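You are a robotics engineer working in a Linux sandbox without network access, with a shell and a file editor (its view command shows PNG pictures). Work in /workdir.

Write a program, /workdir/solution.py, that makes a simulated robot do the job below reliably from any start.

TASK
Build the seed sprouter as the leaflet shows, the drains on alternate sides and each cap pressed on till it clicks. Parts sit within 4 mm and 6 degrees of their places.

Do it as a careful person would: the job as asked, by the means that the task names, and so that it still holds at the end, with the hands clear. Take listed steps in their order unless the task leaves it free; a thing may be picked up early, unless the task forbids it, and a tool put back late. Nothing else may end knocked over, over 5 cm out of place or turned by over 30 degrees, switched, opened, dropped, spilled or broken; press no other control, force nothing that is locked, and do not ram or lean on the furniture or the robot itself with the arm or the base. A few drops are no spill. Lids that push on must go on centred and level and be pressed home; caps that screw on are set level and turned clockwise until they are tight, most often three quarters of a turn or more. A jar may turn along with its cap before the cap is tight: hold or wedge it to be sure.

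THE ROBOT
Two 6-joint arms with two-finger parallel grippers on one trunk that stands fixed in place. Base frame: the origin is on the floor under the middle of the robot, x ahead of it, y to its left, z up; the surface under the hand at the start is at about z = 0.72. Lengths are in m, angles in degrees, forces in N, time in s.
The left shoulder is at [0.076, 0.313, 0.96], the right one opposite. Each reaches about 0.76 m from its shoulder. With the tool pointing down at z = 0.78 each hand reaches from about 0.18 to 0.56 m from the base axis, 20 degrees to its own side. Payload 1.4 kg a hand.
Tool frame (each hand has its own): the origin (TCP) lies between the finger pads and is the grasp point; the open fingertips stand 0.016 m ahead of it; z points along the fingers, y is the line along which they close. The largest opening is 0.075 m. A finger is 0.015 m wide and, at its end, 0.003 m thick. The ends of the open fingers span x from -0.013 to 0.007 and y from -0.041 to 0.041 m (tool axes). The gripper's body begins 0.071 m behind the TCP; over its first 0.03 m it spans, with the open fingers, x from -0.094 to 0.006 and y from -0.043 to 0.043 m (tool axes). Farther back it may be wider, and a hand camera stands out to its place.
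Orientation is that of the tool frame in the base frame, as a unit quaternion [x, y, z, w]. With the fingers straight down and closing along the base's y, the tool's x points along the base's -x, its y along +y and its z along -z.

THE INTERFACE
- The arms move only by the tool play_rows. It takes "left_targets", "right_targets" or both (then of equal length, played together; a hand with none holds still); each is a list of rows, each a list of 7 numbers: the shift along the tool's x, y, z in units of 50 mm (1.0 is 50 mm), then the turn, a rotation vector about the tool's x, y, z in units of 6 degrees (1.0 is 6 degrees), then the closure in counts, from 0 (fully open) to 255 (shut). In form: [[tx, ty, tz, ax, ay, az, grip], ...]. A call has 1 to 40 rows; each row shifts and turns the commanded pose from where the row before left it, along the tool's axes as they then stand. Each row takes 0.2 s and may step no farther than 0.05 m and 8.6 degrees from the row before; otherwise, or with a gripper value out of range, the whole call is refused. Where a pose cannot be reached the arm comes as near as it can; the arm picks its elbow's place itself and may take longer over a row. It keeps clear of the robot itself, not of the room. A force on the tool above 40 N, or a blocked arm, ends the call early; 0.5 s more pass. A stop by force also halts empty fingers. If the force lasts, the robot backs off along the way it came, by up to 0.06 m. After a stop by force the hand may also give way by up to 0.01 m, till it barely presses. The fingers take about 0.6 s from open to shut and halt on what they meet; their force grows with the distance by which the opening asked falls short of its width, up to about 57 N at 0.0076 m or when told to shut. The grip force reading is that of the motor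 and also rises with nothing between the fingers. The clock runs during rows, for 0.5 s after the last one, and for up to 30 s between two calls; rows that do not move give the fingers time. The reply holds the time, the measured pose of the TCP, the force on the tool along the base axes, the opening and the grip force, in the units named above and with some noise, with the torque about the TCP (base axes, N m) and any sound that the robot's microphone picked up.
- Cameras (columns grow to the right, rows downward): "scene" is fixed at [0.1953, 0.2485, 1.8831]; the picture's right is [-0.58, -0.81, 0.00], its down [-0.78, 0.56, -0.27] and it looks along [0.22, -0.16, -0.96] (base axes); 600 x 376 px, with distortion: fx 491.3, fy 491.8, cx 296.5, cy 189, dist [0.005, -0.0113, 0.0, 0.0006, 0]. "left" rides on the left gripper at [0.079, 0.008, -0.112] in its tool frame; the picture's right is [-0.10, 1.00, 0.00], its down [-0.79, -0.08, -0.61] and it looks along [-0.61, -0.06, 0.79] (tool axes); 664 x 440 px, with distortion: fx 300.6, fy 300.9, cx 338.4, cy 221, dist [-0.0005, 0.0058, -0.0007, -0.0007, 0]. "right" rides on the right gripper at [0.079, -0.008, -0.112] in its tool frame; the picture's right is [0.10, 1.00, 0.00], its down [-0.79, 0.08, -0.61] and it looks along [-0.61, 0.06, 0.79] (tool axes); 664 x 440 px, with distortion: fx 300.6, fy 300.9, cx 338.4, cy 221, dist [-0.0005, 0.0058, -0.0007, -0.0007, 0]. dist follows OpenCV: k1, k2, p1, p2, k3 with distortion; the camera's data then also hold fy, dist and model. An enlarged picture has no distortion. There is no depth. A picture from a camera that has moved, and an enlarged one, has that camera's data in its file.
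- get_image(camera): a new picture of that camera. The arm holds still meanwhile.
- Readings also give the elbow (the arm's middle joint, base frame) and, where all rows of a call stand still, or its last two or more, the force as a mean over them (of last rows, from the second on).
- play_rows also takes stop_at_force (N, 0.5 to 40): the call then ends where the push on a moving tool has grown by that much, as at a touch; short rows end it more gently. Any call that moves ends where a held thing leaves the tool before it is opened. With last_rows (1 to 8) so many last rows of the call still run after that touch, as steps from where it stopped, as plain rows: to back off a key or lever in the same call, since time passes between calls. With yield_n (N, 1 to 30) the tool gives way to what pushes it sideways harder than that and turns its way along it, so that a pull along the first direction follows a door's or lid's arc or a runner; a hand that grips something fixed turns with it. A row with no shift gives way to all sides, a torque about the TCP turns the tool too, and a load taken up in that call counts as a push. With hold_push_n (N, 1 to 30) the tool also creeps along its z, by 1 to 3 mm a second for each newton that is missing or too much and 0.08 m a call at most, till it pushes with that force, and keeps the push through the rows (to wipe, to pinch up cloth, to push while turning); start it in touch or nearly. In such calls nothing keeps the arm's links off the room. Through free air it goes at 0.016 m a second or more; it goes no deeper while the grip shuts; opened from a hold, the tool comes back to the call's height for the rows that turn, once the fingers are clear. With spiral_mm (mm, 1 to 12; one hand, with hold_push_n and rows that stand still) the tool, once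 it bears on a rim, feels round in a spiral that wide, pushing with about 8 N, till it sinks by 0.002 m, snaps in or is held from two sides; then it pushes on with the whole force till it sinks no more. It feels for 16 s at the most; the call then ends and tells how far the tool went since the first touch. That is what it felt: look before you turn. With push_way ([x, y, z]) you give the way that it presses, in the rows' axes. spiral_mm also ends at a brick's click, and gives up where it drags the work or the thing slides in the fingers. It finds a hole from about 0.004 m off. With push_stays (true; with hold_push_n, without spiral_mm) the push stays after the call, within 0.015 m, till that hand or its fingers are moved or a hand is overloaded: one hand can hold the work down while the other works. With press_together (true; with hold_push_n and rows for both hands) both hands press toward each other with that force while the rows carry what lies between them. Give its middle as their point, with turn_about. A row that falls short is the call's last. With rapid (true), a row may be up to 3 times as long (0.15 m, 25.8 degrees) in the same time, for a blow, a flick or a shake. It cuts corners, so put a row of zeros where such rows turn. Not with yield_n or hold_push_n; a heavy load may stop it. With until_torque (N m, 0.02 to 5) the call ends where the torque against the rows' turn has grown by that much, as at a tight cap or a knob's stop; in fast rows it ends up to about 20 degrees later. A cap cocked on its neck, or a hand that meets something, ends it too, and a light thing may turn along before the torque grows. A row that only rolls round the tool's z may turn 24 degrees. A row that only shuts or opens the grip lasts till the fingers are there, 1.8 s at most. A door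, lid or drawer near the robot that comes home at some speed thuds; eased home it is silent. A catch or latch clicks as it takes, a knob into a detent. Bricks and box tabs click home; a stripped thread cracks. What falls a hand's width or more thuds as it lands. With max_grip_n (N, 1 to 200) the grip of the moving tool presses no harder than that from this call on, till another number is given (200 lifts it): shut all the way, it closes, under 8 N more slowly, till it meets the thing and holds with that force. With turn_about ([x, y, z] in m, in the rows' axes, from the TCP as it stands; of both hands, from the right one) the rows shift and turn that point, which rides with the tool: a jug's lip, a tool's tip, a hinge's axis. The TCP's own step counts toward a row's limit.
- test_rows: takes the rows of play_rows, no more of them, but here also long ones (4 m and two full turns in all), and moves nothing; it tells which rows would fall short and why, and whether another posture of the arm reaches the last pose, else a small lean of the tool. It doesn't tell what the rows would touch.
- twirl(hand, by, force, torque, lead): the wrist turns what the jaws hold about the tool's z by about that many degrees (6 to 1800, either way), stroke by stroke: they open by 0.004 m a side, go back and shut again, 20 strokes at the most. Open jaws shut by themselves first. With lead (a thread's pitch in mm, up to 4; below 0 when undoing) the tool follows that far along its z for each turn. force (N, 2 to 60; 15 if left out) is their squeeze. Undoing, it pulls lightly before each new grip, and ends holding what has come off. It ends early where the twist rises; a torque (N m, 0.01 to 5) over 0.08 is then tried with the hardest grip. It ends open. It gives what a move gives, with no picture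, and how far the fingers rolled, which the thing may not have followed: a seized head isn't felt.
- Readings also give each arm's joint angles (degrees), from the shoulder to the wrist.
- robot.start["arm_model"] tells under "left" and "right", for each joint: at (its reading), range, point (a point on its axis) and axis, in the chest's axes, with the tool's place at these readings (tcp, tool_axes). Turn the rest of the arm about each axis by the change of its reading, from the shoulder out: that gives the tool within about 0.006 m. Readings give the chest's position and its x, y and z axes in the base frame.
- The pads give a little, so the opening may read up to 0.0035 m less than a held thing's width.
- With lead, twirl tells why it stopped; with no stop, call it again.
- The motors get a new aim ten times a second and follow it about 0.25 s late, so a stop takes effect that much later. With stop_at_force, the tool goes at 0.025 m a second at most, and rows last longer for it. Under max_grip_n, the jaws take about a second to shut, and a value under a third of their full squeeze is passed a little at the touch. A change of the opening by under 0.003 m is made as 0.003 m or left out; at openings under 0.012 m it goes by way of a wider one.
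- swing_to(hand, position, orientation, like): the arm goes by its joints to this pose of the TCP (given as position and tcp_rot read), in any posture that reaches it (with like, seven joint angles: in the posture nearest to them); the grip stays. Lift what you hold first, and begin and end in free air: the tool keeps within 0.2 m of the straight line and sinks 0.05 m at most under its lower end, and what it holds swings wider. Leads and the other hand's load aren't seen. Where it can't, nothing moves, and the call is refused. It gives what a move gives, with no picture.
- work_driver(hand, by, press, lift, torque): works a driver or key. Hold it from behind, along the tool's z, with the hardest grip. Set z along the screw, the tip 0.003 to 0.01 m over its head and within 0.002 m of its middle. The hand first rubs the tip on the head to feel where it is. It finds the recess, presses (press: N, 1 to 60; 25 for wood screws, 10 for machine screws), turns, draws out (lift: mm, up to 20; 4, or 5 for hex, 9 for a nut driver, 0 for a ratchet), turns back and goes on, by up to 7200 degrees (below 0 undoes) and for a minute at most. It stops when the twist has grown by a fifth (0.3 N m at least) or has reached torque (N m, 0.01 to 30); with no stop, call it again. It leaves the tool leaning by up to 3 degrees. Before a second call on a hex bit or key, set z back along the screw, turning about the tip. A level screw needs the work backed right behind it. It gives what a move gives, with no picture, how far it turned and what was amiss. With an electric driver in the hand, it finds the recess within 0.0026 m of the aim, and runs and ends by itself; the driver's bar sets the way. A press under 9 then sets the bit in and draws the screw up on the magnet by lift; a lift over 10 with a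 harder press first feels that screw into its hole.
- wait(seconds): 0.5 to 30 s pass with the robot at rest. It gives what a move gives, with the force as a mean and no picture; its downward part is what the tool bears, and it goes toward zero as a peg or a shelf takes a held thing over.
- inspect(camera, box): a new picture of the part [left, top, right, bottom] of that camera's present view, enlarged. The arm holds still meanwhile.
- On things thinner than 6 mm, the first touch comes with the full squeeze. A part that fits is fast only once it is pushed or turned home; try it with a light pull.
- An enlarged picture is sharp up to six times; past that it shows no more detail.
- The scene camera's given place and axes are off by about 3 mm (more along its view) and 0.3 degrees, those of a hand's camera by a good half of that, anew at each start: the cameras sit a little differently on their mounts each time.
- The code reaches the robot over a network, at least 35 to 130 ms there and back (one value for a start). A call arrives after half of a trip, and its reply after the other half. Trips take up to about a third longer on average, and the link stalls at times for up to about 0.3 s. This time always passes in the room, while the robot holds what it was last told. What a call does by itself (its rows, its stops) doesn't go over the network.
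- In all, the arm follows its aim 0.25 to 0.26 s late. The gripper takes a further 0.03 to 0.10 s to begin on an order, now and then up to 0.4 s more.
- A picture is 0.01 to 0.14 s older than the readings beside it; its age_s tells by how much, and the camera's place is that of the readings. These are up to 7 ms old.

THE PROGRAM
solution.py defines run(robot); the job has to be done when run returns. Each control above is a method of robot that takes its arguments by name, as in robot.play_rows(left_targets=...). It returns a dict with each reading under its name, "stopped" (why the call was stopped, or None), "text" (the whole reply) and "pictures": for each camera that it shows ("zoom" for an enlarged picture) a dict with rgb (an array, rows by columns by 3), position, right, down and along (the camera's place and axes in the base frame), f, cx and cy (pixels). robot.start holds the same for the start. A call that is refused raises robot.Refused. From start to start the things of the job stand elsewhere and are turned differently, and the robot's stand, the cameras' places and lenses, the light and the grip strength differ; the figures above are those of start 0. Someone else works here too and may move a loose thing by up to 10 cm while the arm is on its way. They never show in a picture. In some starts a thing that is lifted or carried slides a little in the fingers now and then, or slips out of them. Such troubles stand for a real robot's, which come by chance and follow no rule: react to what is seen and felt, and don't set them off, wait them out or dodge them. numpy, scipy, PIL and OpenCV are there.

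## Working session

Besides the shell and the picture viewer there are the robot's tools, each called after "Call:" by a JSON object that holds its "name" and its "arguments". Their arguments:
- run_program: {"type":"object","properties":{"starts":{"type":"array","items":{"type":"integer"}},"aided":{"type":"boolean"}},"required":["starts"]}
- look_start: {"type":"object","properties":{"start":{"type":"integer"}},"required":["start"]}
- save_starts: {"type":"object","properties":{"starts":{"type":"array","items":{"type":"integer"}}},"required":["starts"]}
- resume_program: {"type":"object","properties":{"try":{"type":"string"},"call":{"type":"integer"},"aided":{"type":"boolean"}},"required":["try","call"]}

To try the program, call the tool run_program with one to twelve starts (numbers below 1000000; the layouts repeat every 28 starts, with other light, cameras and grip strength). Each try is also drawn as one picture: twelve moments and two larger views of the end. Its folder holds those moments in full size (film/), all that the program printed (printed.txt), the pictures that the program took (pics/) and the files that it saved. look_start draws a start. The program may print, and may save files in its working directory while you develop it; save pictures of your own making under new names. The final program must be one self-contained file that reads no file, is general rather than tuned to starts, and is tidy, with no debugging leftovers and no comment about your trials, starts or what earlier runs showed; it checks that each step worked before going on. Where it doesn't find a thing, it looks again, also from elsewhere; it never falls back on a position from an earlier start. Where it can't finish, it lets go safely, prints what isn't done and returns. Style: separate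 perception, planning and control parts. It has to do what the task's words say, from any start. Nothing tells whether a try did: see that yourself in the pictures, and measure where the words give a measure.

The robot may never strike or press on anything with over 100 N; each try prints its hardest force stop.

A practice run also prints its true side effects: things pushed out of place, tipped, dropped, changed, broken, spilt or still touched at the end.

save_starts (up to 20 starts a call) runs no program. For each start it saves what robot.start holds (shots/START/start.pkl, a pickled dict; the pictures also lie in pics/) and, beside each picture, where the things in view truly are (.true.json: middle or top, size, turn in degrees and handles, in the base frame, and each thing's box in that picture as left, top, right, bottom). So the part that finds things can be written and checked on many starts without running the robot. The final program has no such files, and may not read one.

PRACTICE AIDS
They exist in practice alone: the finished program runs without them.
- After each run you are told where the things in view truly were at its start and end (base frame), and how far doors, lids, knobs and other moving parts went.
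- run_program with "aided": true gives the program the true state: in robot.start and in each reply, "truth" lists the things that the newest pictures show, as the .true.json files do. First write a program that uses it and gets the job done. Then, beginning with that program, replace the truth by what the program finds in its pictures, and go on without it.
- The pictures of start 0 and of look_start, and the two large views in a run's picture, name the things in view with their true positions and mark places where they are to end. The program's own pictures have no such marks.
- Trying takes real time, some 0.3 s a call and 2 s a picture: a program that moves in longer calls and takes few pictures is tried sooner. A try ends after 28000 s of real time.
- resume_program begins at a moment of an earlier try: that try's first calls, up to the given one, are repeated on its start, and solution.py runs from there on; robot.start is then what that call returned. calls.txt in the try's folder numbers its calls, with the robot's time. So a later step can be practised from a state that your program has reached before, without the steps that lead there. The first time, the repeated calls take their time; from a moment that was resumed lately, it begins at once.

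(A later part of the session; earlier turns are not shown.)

```bash
cd /workdir && cat dev/p4_world.py
```

```text
class Part:
    """One part. Its frame is in the base frame, or in the tool frame while a hand holds it."""

    def __init__(self, shape, frame, states):
        self.shape, self.frame, self.states = shape, frame, states
        self.hand, self.built = None, False
        self.picked_at = frame[:3, 3]


def arm_doubt():
    """The covariance of an arm's joint offsets and of its base's step.

    The wrist's offsets are the large ones. Each comes with a step of the base that makes up for
    it at the fingertips, as long as these point down.
    """
    ways = np.diag(np.r_[np.array([0.3, 0.5, 0.6, 4.0, 1.8, 2.6]) * DEG, np.array([3, 2.5, 3]) * MM, np.array([0.3, 0.5, 0.15]) * DEG])
    ways[6:9, 3:6] = np.array([[15.8, 0, 0], [0, 2.3, -1.5], [-2.6, 0, 0]]) * MM
    ways[0, 4] = 0.5 * DEG
    return ways @ ways.T


class World:
    """A Kalman filter over the parts' poses and over how far the hands and cameras are from their readings.

    An arm's error is made of offsets of its joints, a step of its base, and a sway of the tool that
    fades and is drawn anew as the arm moves. Each camera sits a little off its given mount.
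    """

    SAG = np.r_[0, 0.8 * DEG, np.zeros(6), -2 * MM, 0, -0.8 * DEG, 0]
    SWAY = spread(1.3 * MM, 0.35 * DEG)
    SWAY_FADES = 45 * DEG
    PINCHED = spread((MM, 0.3 * MM, MM), (0.5 * DEG, DEG, 0.5 * DEG))
    FIT_FLAW = spread(0.25 * MM, 0.15 * DEG)
    FIT_TRUST = 0.3

    def __init__(self, start):
        self.doubt = np.zeros((0, 0))
        self.arm_states = {hand: self._grow(block_diag(arm_doubt(), self.SWAY)) for hand in HANDS}
        self.mount_states = {hand: self._grow(spread(1.5 * MM, 0.2 * DEG)) for hand in HANDS}
        self.mount_states["scene"] = self._grow(spread(4 * MM, 0.3 * DEG))
        self.error = np.zeros(len(self.doubt))
        for hand in HANDS:
            self.error[self.arm_states[hand][:12]] = self.SAG
        self.parts, self.read, self.opening, self.force = [], {}, {}, {}
        self.note(start)
        self.lens = {camera: Picture(data, camera) for camera, data in start["pictures"].items()}
        self.given_mount = {camera: inverse(self.read.get(camera, pose())) @ lens.read_pose for camera, lens in self.lens.items()}

    def _grow(self, doubt):
        self.doubt = block_diag(self.doubt, doubt) if len(self.doubt) else doubt
        return np.arange(len(self.doubt) - len(doubt), len(self.doubt))

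    def _remap(self, states, rows, noise):
        """Replaces these states by linear combinations of all states, plus noise."""
        change = np.eye(len(self.doubt))
        change[states] = rows
        self.doubt = change @ self.doubt @ change.T
        self.doubt[np.ix_(states, states)] += noise

    def _rows(self, states, block):
        rows = np.zeros((6, len(self.doubt)))
        rows[:, states] = block
        return rows

    def note(self, reply):
        """Takes in the readings of a reply."""
        self.time = reply["time_s"]
        for hand in HANDS:
            read = pose(Rotation.from_quat(reply[hand + "_tcp_rot"]).as_matrix(), reply[hand + "_position"])
            moved = length(self.joints(hand) - ARMS[hand].solve(read)) if hand in self.read else 0.0
            if moved > 0.3 * DEG:
                kept, sway = math.exp(-moved / self.SWAY_FADES), self.arm_states[hand][12:]
                self.error[sway] *= kept
                self._remap(sway, self._rows(sway, kept * np.eye(6)), (1 - kept ** 2) * self.SWAY)
            self.read[hand], self.opening[hand] = read, reply[hand + "_opening"]
            self.force[hand] = np.array(reply[hand + "_force"])

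    def joints(self, hand):
        return ARMS[hand].solve(self.read[hand])

    def _arm_error(self, hand):
        """The joints' offsets, and the frames that act before and after the arm's model."""
        offsets, footing, sway = self.error[self.arm_states[hand]].reshape(3, 6)
        base = pose(None, ARMS[hand].base)
        return offsets, nudged(base, footing) @ inverse(base), nudged(pose(), sway)

    def tools_at(self, hand, joints):
        """Where the tool truly is at these readings of the joints."""
        offsets, before, after = self._arm_error(hand)
        return before @ ARMS[hand].chain(joints + offsets)[0] @ after

    def links_at(self, hand, joints):
        """Where the balls that cover the links truly are at these readings of the joints."""
        offsets, before, _ = self._arm_error(hand)
        return apply(before, ARMS[hand].balls(joints + offsets))

    def joints_for(self, hand, tools):
        """The readings of the joints at which the tool is truly at these poses."""
        offsets, before, after = self._arm_error(hand)
        return ARMS[hand].solve(inverse(before) @ tools @ inverse(after)) - offsets

    def reading_for(self, hand, tool):
        """The reading of the tool's pose at which it is truly at this one."""
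        return ARMS[hand].chain(self.joints_for(hand, tool))[0]

    def tool(self, hand):
        return self.tools_at(hand, self.joints(hand))

    def mount(self, camera):
        return nudged(self.given_mount[camera], self.error[self.mount_states[camera]])

    def _carrier(self, camera):
        return self.tool(camera) if camera in HANDS else pose()

    def camera_pose(self, camera):
        return self._carrier(camera) @ self.mount(camera)

    def frame(self, part):
        return self.tool(part.hand) @ part.frame if part.hand else part.frame

    def bodies(self, without=()):
        return [(part.shape, self.frame(part)) for part in self.parts if part not in without]

    def loose(self, shape=None):
        return [part for part in self.parts if not part.built and not part.hand and shape in (None, part.shape)]

    def held(self, hand):
        return next((part for part in self.parts if part.hand == hand), None)

    def dish(self):
        return next(part for part in self.parts if part.shape is DISH)

    def summit(self):
        """The stack's top layer, or None before it is begun."""
        layers = [part for part in self.parts if part.built and part.shape in (DISH, LID, *TRAYS)]
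        return max(layers, key=lambda part: part.frame[2, 3], default=None)

    def levels(self):
        """The heights at which a fallen part may rest: the table, and the floors and rims of loose parts and of the stack."""
        feet = [TABLE] + [part.frame[2, 3] for part in [self.summit()] if part]
        return [TABLE] + [foot + height * MM for foot in feet for height in (FLOOR, RIM)]

    def slots(self):
        """The frames at which a divider may stand: in the holder's empty slots, and in the top seed tray."""
        frames = [part.frame @ upright(slot * MM, 0, 8 * MM) for part in self.loose() if part.shape in HOLDERS
                  for slot in HOLDER_SLOTS if slot not in part.shape.slots]
        return frames + [part.frame @ upright(0, 0, FLOOR * MM) for part in [self.summit()] if part and part.shape is SEED_TRAY]

    def lengthwise(self, divider, slack):
        """The slack made wider along a divider's length, or made nil that way if it stands between the top tray's walls."""
        way, tray = np.r_[divider.frame[:3, 1], 0, 0, 0], self.summit()
        if tray and length((self.frame(divider) - tray.frame)[:3, 3] - FLOOR * MM * UP) < 28 * MM and divider.shape is DIVIDER:
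            across = np.eye(6) - np.outer(way, way)
            return across @ slack @ across
        return slack + np.outer(way, way) * (7 * MM) ** 2

    def mask(self, picture, tools=None):
        """Marks what the arms hide in the picture, where they are or with their tools at the given poses."""
        for hand in HANDS:
            tool = (tools or {}).get(hand, self.tool(hand))
            picture.hide([apply(tool, hull) for hull in gripper_hulls(self.opening[hand])],
                         (1.5 if hand == picture.camera else 2) * MM)
            if hand != picture.camera:
                picture.hide(link_hulls(self.links_at(hand, self.joints_for(hand, tool))), 10 * MM)
        return picture

    def view(self, camera):
        """What the camera should show now."""
        return self.mask(self.lens[camera].moved(self.camera_pose(camera)))

    def adopt(self, camera, data):
        """Makes a picture of a camera's reply."""
        picture = Picture(data, camera)
        if camera in HANDS:
            self.read[camera] = picture.read_pose @ inverse(self.given_mount[camera])
        picture.pose = self.camera_pose(camera)
        return self.mask(picture)

    def _tool_rows(self, hand, point):
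        """How the states move a point that rides on a hand."""
        arm, tool = ARMS[hand], self.tool(hand)
        by_joints = arm.jacobian(self.joints(hand) + self._arm_error(hand)[0])
        at_tool = np.hstack([by_joints, lever(arm.base, tool[:3, 3]), axes_of(tool)])
        return self._rows(self.arm_states[hand], lever(tool[:3, 3], point) @ at_tool)

    def _camera_rows(self, camera, point):
        """How the states move a point that rides on a camera."""
        rows = self._rows(self.mount_states[camera], lever(self.camera_pose(camera)[:3, 3], point) @ axes_of(self._carrier(camera)))
        return rows + self._tool_rows(camera, point) if camera in HANDS else rows

    def _part_rows(self, part):
        if not part.hand:
            return self._rows(part.states, np.eye(6))
        return self._rows(part.states, axes_of(self.tool(part.hand))) + self._tool_rows(part.hand, self.frame(part)[:3, 3])

    def _seen_rows(self, camera, part):
        return self._part_rows(part) - self._camera_rows(camera, self.frame(part)[:3, 3])

    def camera_doubt(self, camera, point):
        rows = self._camera_rows(camera, point)
        return rows @ self.doubt @ rows.T

    def seen_doubt(self, camera, part, slack=None):
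        """The covariance of the part's pose as this camera sees it, were it loosened by the slack."""
        rows = self._seen_rows(camera, part)
        doubt = rows @ self.doubt @ rows.T + self.FIT_FLAW
        return doubt if slack is None else doubt + rows[:, part.states] @ slack @ rows[:, part.states].T

    def vagueness(self, camera, part):
        """How far, in the least known direction, the part may be from where this camera expects it."""
        return math.sqrt(np.linalg.eigvalsh(self.seen_doubt(camera, part)[:3, :3])[-1])

    def absorb(self, picture, part, fit):
        """Corrects all states by a fit of this part in this picture, in two rounds since the first step may be long."""
        total = np.zeros(len(self.doubt))
        for _ in range(2):
            moved = self.camera_pose(picture.camera) @ inverse(picture.pose)
            rows, turn = self._seen_rows(picture.camera, part), axes_of(moved)
            information = self.FIT_TRUST * turn @ fit.information @ turn.T
            pull = self.FIT_TRUST * turn @ fit.pull + information @ (step_between(self.frame(part), moved @ fit.guess) + rows @ total)
            gain = self.doubt @ rows.T @ np.linalg.inv(np.eye(6) + information @ self.seen_doubt(picture.camera, part))
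            change, total = gain @ pull - total, gain @ pull
            self.error += change[:len(self.error)]
            for other in self.parts:
                other.frame = nudged(other.frame, change[other.states])
        self.doubt -= gain @ information @ rows @ self.doubt
        self.doubt = (self.doubt + self.doubt.T) / 2
        picture.pose = self.camera_pose(picture.camera)

    def add(self, shape, frame, doubt):
        self.parts.append(Part(shape, frame, self._grow(doubt)))
        return self.parts[-1]

    def loosen(self, part, doubt, fellows=()):
        """The part may have moved by this much, and these others along with it."""
        states = np.unique([each.states for each in (part, *fellows)])
        self.doubt[np.ix_(states, states)] += np.tile(doubt, (len(states) // 6,) * 2)

    def reset(self, part, frame, doubt):
        """Forgets what was known of the part's pose."""
        part.frame = frame
        self._remap(part.states, 0.0, doubt)

    def hand_over(self, part, hand):
        """From now on the part rides on this hand, or with None stands in the room, where it is now."""
        frame, rows = self.frame(part), self._part_rows(part)
        if hand:
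            part.picked_at = frame[:3, 3]
            rows = axes_of(self.tool(hand)).T @ (rows - self._tool_rows(hand, frame[:3, 3]))
            frame = inverse(self.tool(hand)) @ frame
        part.hand, part.frame = hand, frame
        self._remap(part.states, rows, 0.0)

    def pinch(self, part, hand, grasp):
        """The hand has shut on the part near this grasp, and so has centred it and laid it flat to the pads."""
        self.hand_over(part, hand)
        ideal = inverse(grasp)
        spin = np.outer(ideal[:3, 2], ideal[:3, 2]) * (part.shape is LID)
        to_part = lever(PADS, ideal[:3, 3])
        kept = to_part @ block_diag(np.diag([1.0, 0.0, 1.0]), np.diag([0.0, 1.0, 0.0]) + spin) @ np.linalg.inv(to_part)
        part.frame = nudged(ideal, kept @ step_between(ideal, part.frame))
        noise = self.PINCHED + block_diag(np.zeros((3, 3)), spin * (2 * DEG) ** 2)
        self._remap(part.states, self._rows(part.states, kept), to_part @ noise @ to_part.T)


def slide(part, scale=1.0):
    """How far a held part may have slid between the pads."""
    to_part = lever(PADS, part.frame[:3, 3])
    return to_part @ spread((3 * MM, 0.3 * MM, 3 * MM), (0.4 * DEG, 5 * DEG, 0.4 * DEG)) @ to_part.T * scale ** 2


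def on_table(shape, shift, turn):
    """The doubt about a part that stands level, if it may be shifted and turned by this much."""
    return spread((shift, shift, 0.15 * MM), (0.1 * DEG, 0.1 * DEG, turn if shape.period else 0.1 * DEG))


def nudge(part):
    """How far a part may have been pushed, or if it is held, have slid."""
    if part.hand:
        return slide(part)
    return spread(3 * MM, 2 * DEG) if tilt_of(part.frame) > 3 * DEG else on_table(part.shape, 3 * MM, 2 * DEG)


def shown_share(picture, shape, frame, others=()):
    """The share of the part's main edges, of those facing the camera, that the picture should show."""
    eye = apply(inverse(frame), picture.eye)
    points, _, kinds = shape.edges(eye)
    facing = (kinds[~shape.hides(points, eye)] == MAIN).sum()
    return (visible_edges(picture, shape, frame, others)[2] == MAIN).sum() / max(facing, 1)


class Eyes:
    """Takes pictures, finds parts in them and keeps the world up to date."""

    FEWEST, FEWEST_TO_MOVE = 16, 36
    SURE = 0.62
    ASKEW = spread(3 * MM, (4 * DEG, 4 * DEG, DEG))

    def __init__(self, robot, world):
        self.robot, self.world = robot, world

    def picture(self, camera):
        return self.world.adopt(camera, self.robot.get_image(camera=camera)["pictures"][camera])

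    def close_up(self, camera, points, margin):
        """An enlarged picture round these points, as far as they are in view."""
        view = self.world.view(camera)
        size = np.array([view.width, view.height], float)
        pixels = view.project(points)
        pad = margin * view.focal[0] / length(points.mean(0) - view.eye)
        low, high = np.clip(pixels.min(0) - pad, 0, size), np.clip(pixels.max(0) + pad, 0, size)
        half = size / 2 * np.clip(((high - low) / size).max(), 1 / 6, 1)
        if half[0] > 0.45 * size[0]:
            return self.picture(camera)
        middle = np.clip((low + high) / 2, half, size - half)
        box = [int(round(value)) for value in np.r_[middle - half, middle + half]]
        return self.world.adopt(camera, self.robot.inspect(camera=camera, box=box)["pictures"]["zoom"])

    def fit(self, picture, part, slack=None, least=0.5):
        """Fits a known part. Tells whether it was there, or None if the picture leaves that open.

        Slack is how far the part may have been displaced; it counts only if the picture speaks for it.
        With less than the least share of its main edges found, the part is not there.
        """
        world = self.world
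        frame, others = world.frame(part), world.bodies(without=[part])
        fit = fit_widely(picture, part.shape, frame, 2 * world.seen_doubt(picture.camera, part), others)
        fewest = self.FEWEST if part.shape in CAPS else self.FEWEST_TO_MOVE
        if slack is not None and fit.seen >= fewest and fit.score < 0.9:
            slack = world.lengthwise(part, slack) if part.shape in DIVIDERS else slack
            wider = fit_widely(picture, part.shape, frame, 2 * world.seen_doubt(picture.camera, part, slack), others)
            if wider.seen >= fewest and wider.main >= self.SURE and wider.score > fit.score + 0.08:
                world.loosen(part, slack)
                fit = wider
        if fit.seen >= self.FEWEST and fit.main >= self.SURE:
            world.absorb(picture, part, fit)
            return True
        barred = part.shape in CAPS and not part.hand and shown_share(picture, part.shape, frame, others) < 0.6
        return None if fit.seen < fewest or fit.main >= least or barred else False

    def look(self, camera, part, slack=None, least=0.5):
        """Measures the part in an enlarged picture. Tells what fit tells."""
        world = self.world
        points, _, kinds = visible_edges(world.view(camera), part.shape, world.frame(part), world.bodies(without=[part]))
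        if (kinds == MAIN).sum() < self.FEWEST:
            return None
        sway = np.sqrt(np.diag(world.seen_doubt(camera, part, slack))[:3]).max()
        return self.fit(self.close_up(camera, points, 5 * MM + 2.5 * sway), part, slack, least)

    def compare(self, camera, part, base):
        """Measures a held part and the base under it in one picture, the better shown first. Tells what fit tells of each."""
        world, slacks = self.world, {part: slide(part), base: nudge(base)}
        picture = self.close_up(camera, np.vstack([apply(world.frame(each), each.shape.corners) for each in slacks]), 8 * MM)
        order = sorted(slacks, key=lambda each: -shown_share(picture, each.shape, world.frame(each), world.bodies(without=[each])))
        found = {each: self.fit(picture, each, slacks[each]) for each in order}
        return found[part], found[base]

    def follow(self, camera, top):
        """Seeks the stack's top part round its last place, and moves all built parts with it. Tells whether it was found."""
        world, picture = self.world, self.picture(camera)
        stack = [part for part in world.parts if part.built or part is top]
        height = FLOOR * MM if top.shape is LID else top.shape.size[2]
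        for _, frame in TopView(picture, top.frame[2, 3] + height).rectangles(64 * MM, 64 * MM, 8):
            turn = wrap(yaw_of(frame) - yaw_of(top.frame), 90 * DEG)
            guess = upright(*frame[:2, 3], top.frame[2, 3], yaw_of(top.frame) + turn)
            fit = fit_edges(picture, top.shape, guess, spread(5 * MM, (DEG, DEG, 3 * DEG)), world.bodies(without=stack))
            if length((guess - top.frame)[:3, 3]) < 0.14 and fit.seen >= 60 and fit.main > 0.75 and fit.minor > 0.45:
                change = levelled(fit.frame, 0.0) @ inverse(levelled(top.frame, 0.0))
                for part in stack:
                    part.frame = change @ part.frame
                    world.loosen(part, nudge(part))
                return True
        return False

    def in_view(self, camera, part):
        """Whether the camera should see enough of a standing part to tell if it is there."""
        return self._well_shown(self.world.view(camera), part.shape, part.frame, [part], 0.4)

    def scan(self, camera, wanted, fallen=False):
        """Looks over all that the camera shows for the wanted shapes. Adds the parts that it finds, and gives their shapes.

        Known parts come first, since they tell where the camera truly is. Fallen parts may lie any
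        way round, and on other parts.
        """
        world, view, found = self.world, self.world.view(camera), []
        known = [part for part in world.parts if part.shape not in CAPS and self._well_shown(view, part.shape, world.frame(part), [part])]
        for part in sorted(known, key=lambda part: length(world.frame(part)[:3, 3] - view.eye))[:2]:
            self.look(camera, part)
        picture, levels = self.picture(camera), world.levels() if fallen else [TABLE]
        masks, shapes = colour_masks(picture), {FLAT_DIVIDER if shape is DIVIDER else shape for shape in wanted}
        sightings = [Sighting(DIVIDER, picture.project(slot[:3, 3]), slot[2, 3], 0.0, yaw_of(slot)) for slot in world.slots()]
        if FLAT_DIVIDER in shapes:
            sightings += streak_sightings(picture, masks, [part.frame for part in world.loose() + [world.summit()] if part and part.shape in TRAYS])
        for sighting in sightings + rectangle_sightings(picture, masks, shapes, levels) + cap_sightings(picture, masks, shapes, levels):
            shape = kind_of(sighting.shape)
            if found.count(shape) < wanted.count(shape) and self._confirm(picture, sighting, fallen):
                found.append(shape)
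        return found

    def _well_shown(self, picture, shape, frame, without=(), share=0.62):
        way = frame[:3, 3] - picture.eye
        return -way[2] > 0.42 * length(way) and shown_share(picture, shape, frame, self.world.bodies(without)) > share

    def _confirm(self, picture, sighting, fallen):
        """Checks a sighting, first in its own picture and then in an enlarged one, and adds the part."""
        world, shape, others = self.world, sighting.shape, self.world.bodies()
        picture.pose = world.camera_pose(picture.camera)
        guesses = [sighting.frame(picture)] + [sighting.frame(picture, turn) for turn in mishap_turns(shape) if fallen]
        place = guesses[0][:3, 3]
        unsure, ray = world.camera_doubt(picture.camera, place), (place - picture.eye) / (place - picture.eye)[2]
        if self._taken(shape, guesses[0], math.sqrt(unsure[0, 0] + unsure[1, 1])) or not self._well_shown(picture, shape, guesses[0]):
            return False
        doubt = 2 * block_diag(np.outer(ray, ray) * (unsure[2, 2] + (sighting.level > TABLE) * (1.5 * MM) ** 2), unsure[3:5, 3:5], 0.0)
        doubt += spread((4 * MM, 4 * MM, 0.5 * MM), (0.2 * DEG, 0.2 * DEG, 3 * DEG))
        if shape not in CAPS:
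            rough = self._best_fit(picture, shape, guesses, doubt, fallen)
            if not rough or rough.main < 0.45 + 0.15 * fallen:
                return False
            doubt += (tilt_of(rough.frame) > 2 * DEG) * self.ASKEW
            guesses, doubt = [rough.frame], np.linalg.inv(0.03 * rough.information + np.linalg.inv(doubt))
        close = self.close_up(picture.camera, apply(guesses[0], shape.corners), 10 * MM)
        fit = self._best_fit(close, shape, guesses, doubt, fallen)
        if fit and shape in TRAYS:
            fit = fit_drain(close, shape, fit.frame, others)
        if not fit or not convincing(close, shape, fit, others, fallen):
            return False
        if fallen and (fit.frame[2, 3] > TABLE + 4 * MM or tilt_of(fit.frame) > 3 * DEG):
            part = world.add(shape, fit.frame, spread((60 * MM, 60 * MM, 4 * MM), (4 * DEG, 4 * DEG, 20 * DEG)))
        else:
            part = world.add(shape, levelled(fit.frame, TABLE), on_table(shape, 60 * MM, 20 * DEG))
        world.absorb(close, part, fit)
        return True

    def _best_fit(self, picture, shape, guesses, doubt, fallen):
        """The best fit from these guesses that leaves the part in a possible place, or None. Later guesses have to fit clearly better."""
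        best, bound = None, 0.0
        for index, guess in enumerate(guesses):
            if bound < 0.93 and (not fallen or self._rests(shape, guess, 8 * MM)):
                wide = doubt + bool(index) * (spread(MM, (0, 0, 10 * DEG)) if shape in CAPS else self.ASKEW)
                fit = fit_widely(picture, shape, guess, wide, self.world.bodies()) if shape in DIVIDERS \
                    else fit_edges(picture, shape, guess, wide, self.world.bodies())
                score = fit.score + 0.07 * (not index)
                if score > bound and not self._taken(shape, fit.frame) and (not fallen or self._rests(shape, fit.frame, 3 * MM)):
                    best, bound = fit, score
        return best

    def _taken(self, shape, frame, doubt=0.0):
        """Whether a known part of the same kind or size is at this place."""
        for other, other_frame in self.world.bodies():
            apart = apply(other_frame, other.middle) - apply(frame, shape.middle)
            alike = other is shape or min(other.size[:2].min(), shape.size[:2].min()) > 100 * MM
            if alike and abs(apart[2]) < max(0.3 * (shape.size[2] + other.size[2]), 8 * MM) \
                    and length(apart[:2]) < 0.3 * (shape.size[0] + other.size[0]) + (2 * doubt if other is shape else 0):
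                return True
        return False

    def _rests(self, shape, frame, leeway):
        """Whether a part could rest there, give or take the leeway: something bears it, and it goes through nothing."""
        if shape is DIVIDER:
            return tilt_of(frame) < 16 * DEG
        bodies = self.world.bodies()
        heights = np.linspace(leeway + 2 * MM, -leeway - 2 * MM - shape.points[:, 2].min(), 8)
        touches = gaps(apply(frame, shape.points) + heights[:, None, None] * UP, bodies) < 1.5 * MM
        core = shape.middle + (shape.points - shape.middle) * np.clip(1 - 4 * leeway / shape.size, 0.3, 1)
        return (touches.any(0) & ~touches[0]).any() and gaps(apply(frame, core) + leeway * UP, bodies).min() > 0
```

```bash
cd /workdir && cat dev/p1_geometry.py
```

```text
"""Builds the seed sprouter: dish, three seed trays, water tray, lid, dividers and caps.

The file has four parts. Geometry holds the parts' and the gripper's measures. Perception finds
the parts in pictures and fits their edges. Planning chooses grasps and paths. Control moves the
arms, checks each step and runs the job.
"""
import copy
import functools
import itertools
import math

import cv2
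import numpy as np
from scipy.linalg import block_diag
from scipy.spatial import ConvexHull, cKDTree
from scipy.spatial.transform import Rotation

# ======================================================================================
# Geometry
# ======================================================================================

MM = 0.001
DEG = math.pi / 180
TABLE = 0.72
FAR = 80 * MM
HANDS = ("left", "right")
UP = np.array([0.0, 0.0, 1.0])


def rot(vector):
    return cv2.Rodrigues(np.array(vector, float))[0]


def rotvec(matrix):
    return Rotation.from_matrix(matrix).as_rotvec()


def rot_z(angle):
    c, s = math.cos(angle), math.sin(angle)
    return np.array([[c, -s, 0.0], [s, c, 0.0], [0.0, 0.0, 1.0]])


def rot_y(angle):
    c, s = math.cos(angle), math.sin(angle)
    return np.array([[c, 0.0, s], [0.0, 1.0, 0.0], [-s, 0.0, c]])


def pose(turn=None, place=(0.0, 0.0, 0.0)):
    result = np.eye(4)
    if turn is not None:
        result[:3, :3] = turn
    result[:3, 3] = place
    return result


def inverse(frame):
    return pose(frame[:3, :3].T, -frame[:3, :3].T @ frame[:3, 3])


def apply(frame, points):
    """Points carried by a frame, or by each of an array of frames."""
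    if frame.ndim == 2:
        return np.asarray(points, float) @ frame[:3, :3].T + frame[:3, 3]
    return points @ frame[:, :3, :3].transpose(0, 2, 1) + frame[:, None, :3, 3]


def shifted(frame, shift):
    result = frame.copy()
    result[..., :3, 3] += shift
    return result


def nudged(frame, step):
    """The frame after a step (shift, rotation vector) in base axes about its own origin."""
    return pose(rot(step[3:]) @ frame[:3, :3], frame[:3, 3] + step[:3])


def step_between(start, end):
    """The step for which nudged(start, step) is end."""
    return np.r_[end[:3, 3] - start[:3, 3], rotvec(end[:3, :3] @ start[:3, :3].T)]


def upright(x, y, z, yaw=0.0):
    return pose(rot_z(yaw), (x, y, z))


def yaw_of(frame):
    return math.atan2(frame[1, 0] - frame[0, 1], frame[0, 0] + frame[1, 1])


def tilt_of(frame):
    return math.acos(min(1.0, max(-1.0, frame[2, 2])))


def toppled(frame):
    return tilt_of(frame) > 45 * DEG


def levelled(frame, z=None):
    return upright(frame[0, 3], frame[1, 3], frame[2, 3] if z is None else z, yaw_of(frame))


def rested(shape, turn, place):
    """The frame of a shape that is turned so, has its middle over the place and its lowest point at that height."""
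    middle = turn @ shape.middle
    return pose(turn, np.array(place) - (middle[0], middle[1], (shape.corners @ turn[2]).min()))


def wrap(angle, period=2 * math.pi):
    return (angle + period / 2) % period - period / 2


def length(vector):
    return float(np.linalg.norm(vector))


def skew(v):
    return np.array([[0.0, -v[2], v[1]], [v[2], 0.0, -v[0]], [-v[1], v[0], 0.0]])


def tool_pose(place, heading, lean=0.0):
    """Fingers down, camera on the side opposite to the heading, tips leaning toward the heading."""
    return pose(rot_z(heading) @ rot_y(-lean) @ np.diag([-1.0, 1.0, -1.0]), place)


def spread(shift, turn):
    """Covariance of a step from its standard deviations (one number or three for each half)."""
    return np.diag(np.r_[np.ones(3) * shift, np.ones(3) * turn] ** 2)


def lever(origin, point):
    """Turns a step of a body, taken about origin, into the same step taken about point."""
    result = np.eye(6)
    result[:3, 3:] = -skew(np.asarray(point) - origin)
    return result


def axes_of(frame):
    """Turns a step in the frame's axes into the same step in base axes."""
    return np.kron(np.eye(2), frame[:3, :3])


class Box:
    def __init__(self, low, high):
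        self.low, self.high = np.array(low) * MM, np.array(high) * MM

    def crossing(self, points, ways):
        """Where along the rays they enter and leave the box."""
        ways = np.where(np.abs(ways) < 1e-9, 1e-9, ways)
        a, b = (self.low + 0.2 * MM - points) / ways, (self.high - 0.2 * MM - points) / ways
        return np.minimum(a, b).max(1), np.maximum(a, b).min(1)

    def distance(self, points):
        over = np.maximum(self.low - points, points - self.high)
        return np.linalg.norm(np.maximum(over, 0), axis=-1) + np.minimum(over.max(-1), 0)


class Cylinder:
    """Upright, with its axis at x = offset."""

    def __init__(self, radius, bottom, top, offset=0.0):
        self.radius, self.bottom, self.top = radius * MM, bottom * MM, top * MM
        self.axis = np.array([offset * MM, 0.0])

    def crossing(self, points, ways):
        p, d = points[:, :2] - self.axis, ways[:, :2]
        a, b = (d * d).sum(1) + 1e-12, (p * d).sum(1)
        square = b * b - a * ((p * p).sum(1) - (self.radius - 0.2 * MM) ** 2)
        root = np.sqrt(np.maximum(square, 0))
        rise = np.where(np.abs(ways[:, 2]) < 1e-9, 1e-9, ways[:, 2])
        u, v = (self.bottom + 0.2 * MM - points[:, 2]) / rise, (self.top - 0.2 * MM - points[:, 2]) / rise
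        return np.maximum((-b - root) / a, np.minimum(u, v)), np.minimum((-b + root) / a, np.maximum(u, v))

    def distance(self, points):
        out = np.linalg.norm(points[..., :2] - self.axis, axis=-1) - self.radius
        over = np.maximum(self.bottom - points[..., 2], points[..., 2] - self.top)
        return np.hypot(np.maximum(out, 0), np.maximum(over, 0)) + np.minimum(np.maximum(out, over), 0)


MAIN, MINOR, RING = 0, 1, 2


class Shape:
    """A part's solids and the edges that show in pictures. Measures in mm, origin under its middle.

    The period is the turn after which the part looks the same again; 0 for a round part.
    """

    def __init__(self, name, colour, size, solids, period=360):
        self.name, self.colour, self.solids = name, colour, solids
        self.period = period * DEG
        self.size = np.array(size) * MM
        self.middle = np.array([0.0, 0.0, self.size[2] / 2])
        self.corners = np.array(list(itertools.product((-0.5, 0.5), (-0.5, 0.5), (0, 1)))) * self.size
        self.points, self.tangents, self.kinds = np.zeros((0, 3)), np.zeros((0, 3)), np.zeros(0, int)
        self.outlines = []

    def add(self, points, tangents, kind):
        self.points = np.vstack([self.points, points * MM])
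        self.tangents = np.vstack([self.tangents, tangents])
        self.kinds = np.r_[self.kinds, np.broadcast_to(kind, len(points))]

    def line(self, start, end, count, kind=MAIN):
        start, way = np.array(start, float), np.subtract(end, start)
        share = (np.arange(count)[:, None] + 0.5) / count
        self.add(start + share * way, np.tile(way / length(way), (count, 1)), kind)

    def rectangle(self, half_x, half_y, z, count, kind=MAIN):
        for sign in (-1, 1):
            self.line((sign * half_x, 2 - half_y, z), (sign * half_x, half_y - 2, z), count, kind)
            self.line((2 - half_x, sign * half_y, z), (half_x - 2, sign * half_y, z), count, kind)

    def circle(self, radius, z, count, kind=MAIN, offset=0.0, within=np.inf):
        angle = np.arange(count) * 2 * math.pi / count
        points = np.c_[offset + radius * np.cos(angle), radius * np.sin(angle), np.full(count, z)]
        keep = np.abs(points[:, :2]).max(1) < within
        self.add(points[keep], np.c_[-np.sin(angle), np.cos(angle), 0 * angle][keep], kind)

    def edges(self, eye):
        """Points, tangents and kinds of the edges, with the round sides' outlines as seen from eye."""
        points, tangents, kinds = [self.points], [self.tangents], [self.kinds]
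        for side, count, kind in self.outlines:
            way = eye[:2] - side.axis
            if length(way) > 1.5 * side.radius:
                heights = np.linspace(side.bottom + MM, side.top - MM, count)
                for sign in (-1, 1):
                    angle = math.atan2(way[1], way[0]) + sign * math.acos(side.radius / length(way))
                    foot = side.axis + side.radius * np.array([math.cos(angle), math.sin(angle)])
                    points.append(np.c_[np.tile(foot, (count, 1)), heights])
                    tangents.append(np.tile(UP, (count, 1)))
                    kinds.append(np.full(count, kind))
        return np.vstack(points), np.vstack(tangents), np.concatenate(kinds)

    def hides(self, points, eye, behind=False):
        """Which points (in the part's frame) the part hides from the eye, or with behind also backs."""
        hidden = np.zeros(len(points), bool)
        for solid in self.solids:
            enter, leave = solid.crossing(points, eye - points)
            hidden |= np.minimum(leave, 1.0) > np.maximum(enter, -10.0 * behind) + 1e-6
        return hidden

    def distance(self, points):
        return np.min([solid.distance(points) for solid in self.solids], axis=0)


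OUTER, INNER, FOOT, FLOOR, RIM, DRAIN = 65.0, 62.0, 7.0, 11.0, 42.0, 33.0
HOLDER_SLOTS = (-40, 0, 40)


def walls(bottom, top):
    """Four walls that stop short of the rounded corners."""
    half = OUTER - 1.8
    return [box for low, high in ((-OUTER, -INNER), (INNER, OUTER))
            for box in (Box((low, -half, bottom + 0.5), (high, half, top)), Box((-half, low, bottom + 0.5), (half, high, top)))]


def add_rim(shape, bottom, top):
    shape.rectangle(OUTER - 0.1, OUTER - 0.1, top - 0.1, 22)
    shape.rectangle(INNER, INNER, top - 0.1, 22)
    shape.rectangle(OUTER - 0.1, OUTER - 0.1, bottom + 0.5, 12, MINOR)
    for x, y in itertools.product((0.9 - OUTER, OUTER - 0.9), repeat=2):
        shape.line((x, y, bottom + 3), (x, y, top - 3), 5, MINOR)


def tray_shape(name, colour, ribs):
    solids = walls(FOOT, RIM) + [Box((-INNER, -INNER, FOOT + 0.5), (INNER, INNER, FLOOR)), Cylinder(5, FLOOR, 22, DRAIN)]
    if ribs:
        solids += [Box((-6, 54, FLOOR), (6, INNER, 32)), Box((-6, -INNER, FLOOR), (6, -54, 32))]
    shape = Shape(name, colour, (130, 130, RIM), solids)
    add_rim(shape, FOOT, RIM)
    shape.circle(3.0, 23.5, 12, MINOR, DRAIN)
    for ring in range(11):
        shape.circle(11.7 + 7.31 * ring, FLOOR + 0.5, 24 + 4 * ring, RING, DRAIN, within=58)
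    return shape


def dish_shape():
    shape = Shape("drip dish", "white", (130, 130, 46), walls(0, 46) + [Box((-INNER, -INNER, 0.5), (INNER, INNER, 3))], 90)
    add_rim(shape, 0, 46)
    shape.rectangle(INNER, INNER, 3, 8, MINOR)
    return shape


def lid_shape():
    knob, nipple = Cylinder(16, FLOOR, 29.5), Cylinder(7, 30, 39)
    shape = Shape("lid", "white", (130, 130, 40), [Box((-OUTER, -OUTER, FOOT + 0.4), (OUTER, OUTER, FLOOR)), knob, nipple], 90)
    shape.rectangle(OUTER - 0.1, OUTER - 0.1, FLOOR - 0.1, 26)
    shape.rectangle(OUTER - 0.1, OUTER - 0.1, FOOT + 0.4, 16, MINOR)
    shape.circle(16, FLOOR, 32, MINOR)
    shape.circle(16, 29.5, 32, MINOR)
    shape.circle(7, 39, 16, MINOR)
    shape.outlines = [(knob, 8, MINOR), (nipple, 4, MINOR)]
    return shape


def cap_shape(name, colour, radius, height, bore):
    side = Cylinder(radius, 0, height - 1.5)
    shape = Shape(name, colour, (2 * radius, 2 * radius, height), [side, Cylinder(radius - 1.5, 0, height)], 0)
    shape.circle(radius, 0, 48)
    shape.circle(radius - 1.5, height, 36)
    shape.circle(bore, 0, 24, MINOR)
    shape.outlines = [(side, 12, MAIN)]
    return shape


def divider_shape():
    shape = Shape("divider", "white", (3, 122, 22), [Box((-1.5, -61, 0.3), (1.5, 61, 21.8))], 180)
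    for sign in (-1, 1):
        shape.line((sign * 1.5, -59, 21.8), (sign * 1.5, 59, 21.8), 44)
        shape.line((sign * 1.5, -59, 0.3), (sign * 1.5, 59, 0.3), 28, MINOR)
        for z in (0, 22):
            shape.line((-0.6, sign * 61, z), (0.6, sign * 61, z), 3, MINOR)
        for x in (-1.5, 1.5):
            shape.line((x, sign * 61, 2), (x, sign * 61, 20), 8, MINOR)
    return shape


def flat_divider_shape():
    """A divider that lies on its face."""
    shape = Shape("fallen divider", "white", (22, 122, 3), [Box((-11, -61, 0), (11, 61, 3))], 180)
    for sign, (z, kind) in itertools.product((-1, 1), ((3, MAIN), (0, MINOR))):
        shape.line((sign * 11, -60, z), (sign * 11, 60, z), 30, kind)
        shape.line((-10, sign * 61, z), (10, sign * 61, z), 12, kind)
    return shape


@functools.lru_cache(maxsize=None)
def holder_shape(slots):
    """The wooden holder with dividers standing in these slots."""
    solids = [Box((-58, -45, 0), (58, 45, 8))]
    solids += [Box((x - 6, y - 6, 8), (x + 6, y + 6, 17)) for x in HOLDER_SLOTS for y in (-36, 36)]
    solids += [Box((x - 1.5, -61, 8.3), (x + 1.5, 61, 29.8)) for x in slots]
    shape = Shape("divider holder", "wood", (116, 122, 30), solids, period=180)
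    shape.slots = slots
    shape.rectangle(58, 45, 8, 24)
    shape.rectangle(58, 45, 0, 16, MINOR)
    for x in slots:
        shape.add(DIVIDER.points / MM + (x, 0, 8), DIVIDER.tangents, DIVIDER.kinds)
    return shape


SEED_TRAY = tray_shape("seed tray", "green", ribs=True)
WATER_TRAY = tray_shape("water tray", "blue", ribs=False)
DISH, LID, DIVIDER, FLAT_DIVIDER = dish_shape(), lid_shape(), divider_shape(), flat_divider_shape()
# A divider's frame in that of the flat one, for either long edge as its top.
ON_EDGE = [pose(rot_y(sign * 90 * DEG), (-sign * 11 * MM, 0, 1.5 * MM)) for sign in (-1, 1)]
SIPHON_CAP, VENT_CAP = cap_shape("siphon cap", "red", 9.5, 20, 5.7), cap_shape("vent cap", "yellow", 14, 16, 7.6)
HOLDERS = [holder_shape(slots) for count in range(4) for slots in itertools.combinations(HOLDER_SLOTS, count)]
TRAYS, CAPS, DIVIDERS = (SEED_TRAY, WATER_TRAY), (SIPHON_CAP, VENT_CAP), (DIVIDER, FLAT_DIVIDER)
TOWER = Shape("finished sprouter", None, (130, 130, 206), [Box((-OUTER, -OUTER, 0), (OUTER, OUTER, 190)), Cylinder(16, 0, 206)])
STAND = Shape("stand", None, (360, 900, 1400), [Box((-100, -440, 785), (168, 440, 862)), Cylinder(45, 0, 1400, -30)])


def kind_of(shape):
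    """The shape by which the kit lists a part."""
    return DIVIDER if shape in DIVIDERS else shape


def gaps(points, bodies, table=True):
    """Each point's distance from the nearest body or the table, up to FAR."""
    flat = points.reshape(-1, 3)
    result, low, high = np.minimum(flat[:, 2] - TABLE + FAR * (not table), FAR), flat.min(0), flat.max(0)
    for shape, frame in bodies:
        corners = apply(frame, shape.corners)
        if np.all(corners.max(0) > low - FAR) and np.all(corners.min(0) < high + FAR):
            local = apply(inverse(frame), flat)
            near = (np.abs(local - shape.middle) < shape.size / 2 + FAR).all(1)
            if near.any():
                result[near] = np.minimum(result[near], shape.distance(local[near]))
    return result.reshape(points.shape[:-1])


# A finger's sections in the tool frame: z, the least and the greatest x, and its thickness (mm).
FINGER = ((16, -4, 6, 3), (0, -13, 6.5, 6), (-30, -33, 7, 17), (-48, -58, 7, 24), (-60, -92, 7, 29), (-71, -94, 7, 29))
# The gripper's body as boxes (mm) with their frames in the tool frame: slide, motor, stalk and camera.
BODY = (((-94, -48, -101), (8, 48, -66), pose()), ((-76, -32, -200), (-12, 32, -101), pose()),
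        ((-12, -20, -136), (80, 20, -107), pose()),
        ((-13, -21, -26), (13, 21, 0), pose(rot_y(-37.6 * DEG), (0.079, 0, -0.112))))
WIDEST = 75 * MM
PADS = np.array([0, 0, 8]) * MM
FINGERTIPS = np.array(list(itertools.product((-4, 6), (-3, 3), (16,)))) * MM


def gripper_hulls(opening):
    """The fingers and the body as corner points of convex pieces in the tool frame."""
    hulls = []
    for sign in (-1, 1):
        for sections in zip(FINGER, FINGER[1:]):
            hulls.append(np.array([(x * MM, sign * (opening / 2 + y * MM), z * MM)
                                   for z, low, high, thick in sections for x in (low, high) for y in (0, thick)]))
    return hulls + [apply(frame, np.array(list(itertools.product(*zip(low, high)))) * MM) for low, high, frame in BODY]


def gripper_body(tool, opening):
    """The gripper as a shape with its frame, so that the other hand can be kept clear of it."""
    frame = pose(rot_y(math.pi), (0, 0, FINGER[0][0] * MM))
    hulls = [apply(inverse(frame), hull) / MM for hull in gripper_hulls(opening)]
    return Shape("gripper", None, (200, 100, 220), [Box(hull.min(0), hull.max(0)) for hull in hulls]), tool @ frame


def skin(corners, spacing, faces):
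    """Points on the edges, or on the faces too, of one of the gripper's pieces."""
    block = corners.reshape(2, 2, 2, 3)
    counts = [2 + int(np.linalg.norm(np.diff(block, axis=axis), axis=-1).max() / spacing) for axis in range(3)]
    shares = np.array(list(itertools.product(*(np.linspace(0, 1, count) for count in counts))))
    shares = shares[(shares % 1 == 0).sum(1) >= (1 if faces else 2)]
    return np.einsum("na,nb,nc,abcd->nd", *(np.c_[1 - share, share] for share in shares.T), block)


@functools.lru_cache(maxsize=None)
def gripper_cloud(opening):
    """Points that cover the gripper in the tool frame, and the room that each needs round it."""
    hulls = gripper_hulls(opening)
    pieces = [(skin(hull, 3.5 * MM if hull[:, 2].min() > -35 * MM else 10 * MM, False), 0.0) for hull in hulls[:-len(BODY)]]
    pieces += [(skin(hull, 18 * MM, True), 3 * MM) for hull in hulls[-len(BODY):]]
    return np.vstack([points for points, _ in pieces]), np.concatenate([np.full(len(points), room) for points, room in pieces])


class Arm:
    """An arm's kinematics. Its joints: swing, shoulder, elbow and wrist pitch, side tilt, and roll.

    The methods take one pose or posture, or arrays of them.
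    """

    SHOULDER, UPPER, FORE, WRIST = 0.02, 0.264, 0.2523, 0.0737
    TOOL = np.array([0.044, 0.0, 0.1666])
    LOW = np.array([-100, -85, 20.5, -74, -88, -118]) * DEG
    HIGH = np.array([100, 115, 158, 101.8, 88, 118]) * DEG
    STIFFNESS = np.array([170.0, 400.0, 380.0, 11.0, 13.0, 13.0])

    def __init__(self, hand):
        self.side = 1 if hand == "left" else -1
        self.base = np.array([0.06, 0.3 * self.side, 0.96])

    def solve(self, tools):
        """The joints for tool poses. Out of reach, the elbow's bend comes out below zero."""
        turn = tools[..., :3, :3]
        wrist = tools[..., :3, 3] - turn @ self.TOOL - self.base
        swing = np.arctan2(wrist[..., 1], wrist[..., 0])
        c, s = np.cos(swing)[..., None], np.sin(swing)[..., None]
        ahead, across = c * turn[..., 0, :] + s * turn[..., 1, :], c * turn[..., 1, :] - s * turn[..., 0, :]
        pitch = np.arctan2(ahead[..., 2], turn[..., 2, 2]) % (2 * math.pi)
        out = np.hypot(wrist[..., 0], wrist[..., 1]) - self.SHOULDER - self.WRIST * np.sin(pitch)
        up = wrist[..., 2] - self.WRIST * np.cos(pitch)
        cosine = (out ** 2 + up ** 2 - self.UPPER ** 2 - self.FORE ** 2) / (2 * self.UPPER * self.FORE)
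        elbow = np.arccos(np.clip(cosine, -1, 1))
        shoulder = np.arctan2(out, up) - np.arctan2(self.FORE * np.sin(elbow), self.UPPER + self.FORE * np.cos(elbow))
        return np.stack([swing, shoulder, elbow - np.maximum(cosine - 1, 0), pitch - shoulder - elbow,
                         -np.arcsin(np.clip(across[..., 2], -1, 1)), np.arctan2(across[..., 0], across[..., 1])], -1)

    def slack(self, joints):
        """How far the joint nearest to its limit is from it."""
        return np.minimum(joints - self.LOW, self.HIGH - joints).min(-1)

    def chain(self, joints):
        """The tool's pose, and a point and the direction of each joint's axis."""
        swing, side, roll = joints[..., 0], joints[..., 4, None], joints[..., 5, None]
        outward = np.stack([np.cos(swing), np.sin(swing), 0 * swing], -1)
        normal = np.cross(UP, outward)
        pitches = np.cumsum(joints[..., 1:4], -1)[..., None]
        links = np.sin(pitches) * outward[..., None, :] + np.cos(pitches) * UP
        points = [self.base + 0 * outward, self.base + self.SHOULDER * outward]
        for index, size in enumerate((self.UPPER, self.FORE, self.WRIST)):
            points.append(points[-1] + size * links[..., index, :])
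        hinge = np.cross(normal, links[..., 2, :])
        along = np.cos(side) * links[..., 2, :] - np.sin(side) * normal
        x = np.cos(roll) * hinge + np.sin(roll) * np.cross(along, hinge)
        tools = np.zeros(joints.shape[:-1] + (4, 4))
        tools[..., :3, :3] = np.stack([x, np.cross(along, x), along], -1)
        tools[..., :3, 3] = points[-1] + tools[..., :3, :3] @ self.TOOL
        tools[..., 3, 3] = 1
        return tools, np.stack(points + points[-1:], -2), np.stack([UP + 0 * outward, normal, normal, normal, hinge, along], -2)

    def jacobian(self, joints):
        """The tool's step for a small turn of each joint."""
        tool, points, axes = self.chain(joints)
        return np.vstack([np.cross(axes, tool[:3, 3] - points).T, axes.T])

    def straining(self, tool, force):
        """The aim that makes the soft joints put this force on what holds the tool at this pose."""
        joints = self.solve(tool)
        return self.chain(joints + force @ self.jacobian(joints)[:3] / self.STIFFNESS)[0]

    def balls(self, joints):
        """Centres of balls of LINK_RADIUS that cover the links from the elbow to the wrist's motors."""
        _, points, axes = self.chain(joints)
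        shoulder, elbow, knuckle, wrist = (points[..., index, :] for index in range(1, 5))
        centres = [(shoulder + 2 * elbow) / 3] + [elbow + share * (knuckle - elbow) for share in np.linspace(0, 1, 6)]
        return np.stack(centres + [wrist, wrist - 0.06 * axes[..., 4, :]], -2)


def link_hulls(balls):
    """An arm's links as corner points of convex pieces."""
    ways = 0.8 * LINK_RADIUS * np.vstack([np.eye(3), -np.eye(3)])
    return [np.vstack([a + ways, b + ways]) for a, b in zip(balls, balls[1:])]


def other_hand(hand):
    return HANDS[1 - HANDS.index(hand)]


LINK_RADIUS = 0.045
ARMS = {hand: Arm(hand) for hand in HANDS}
```

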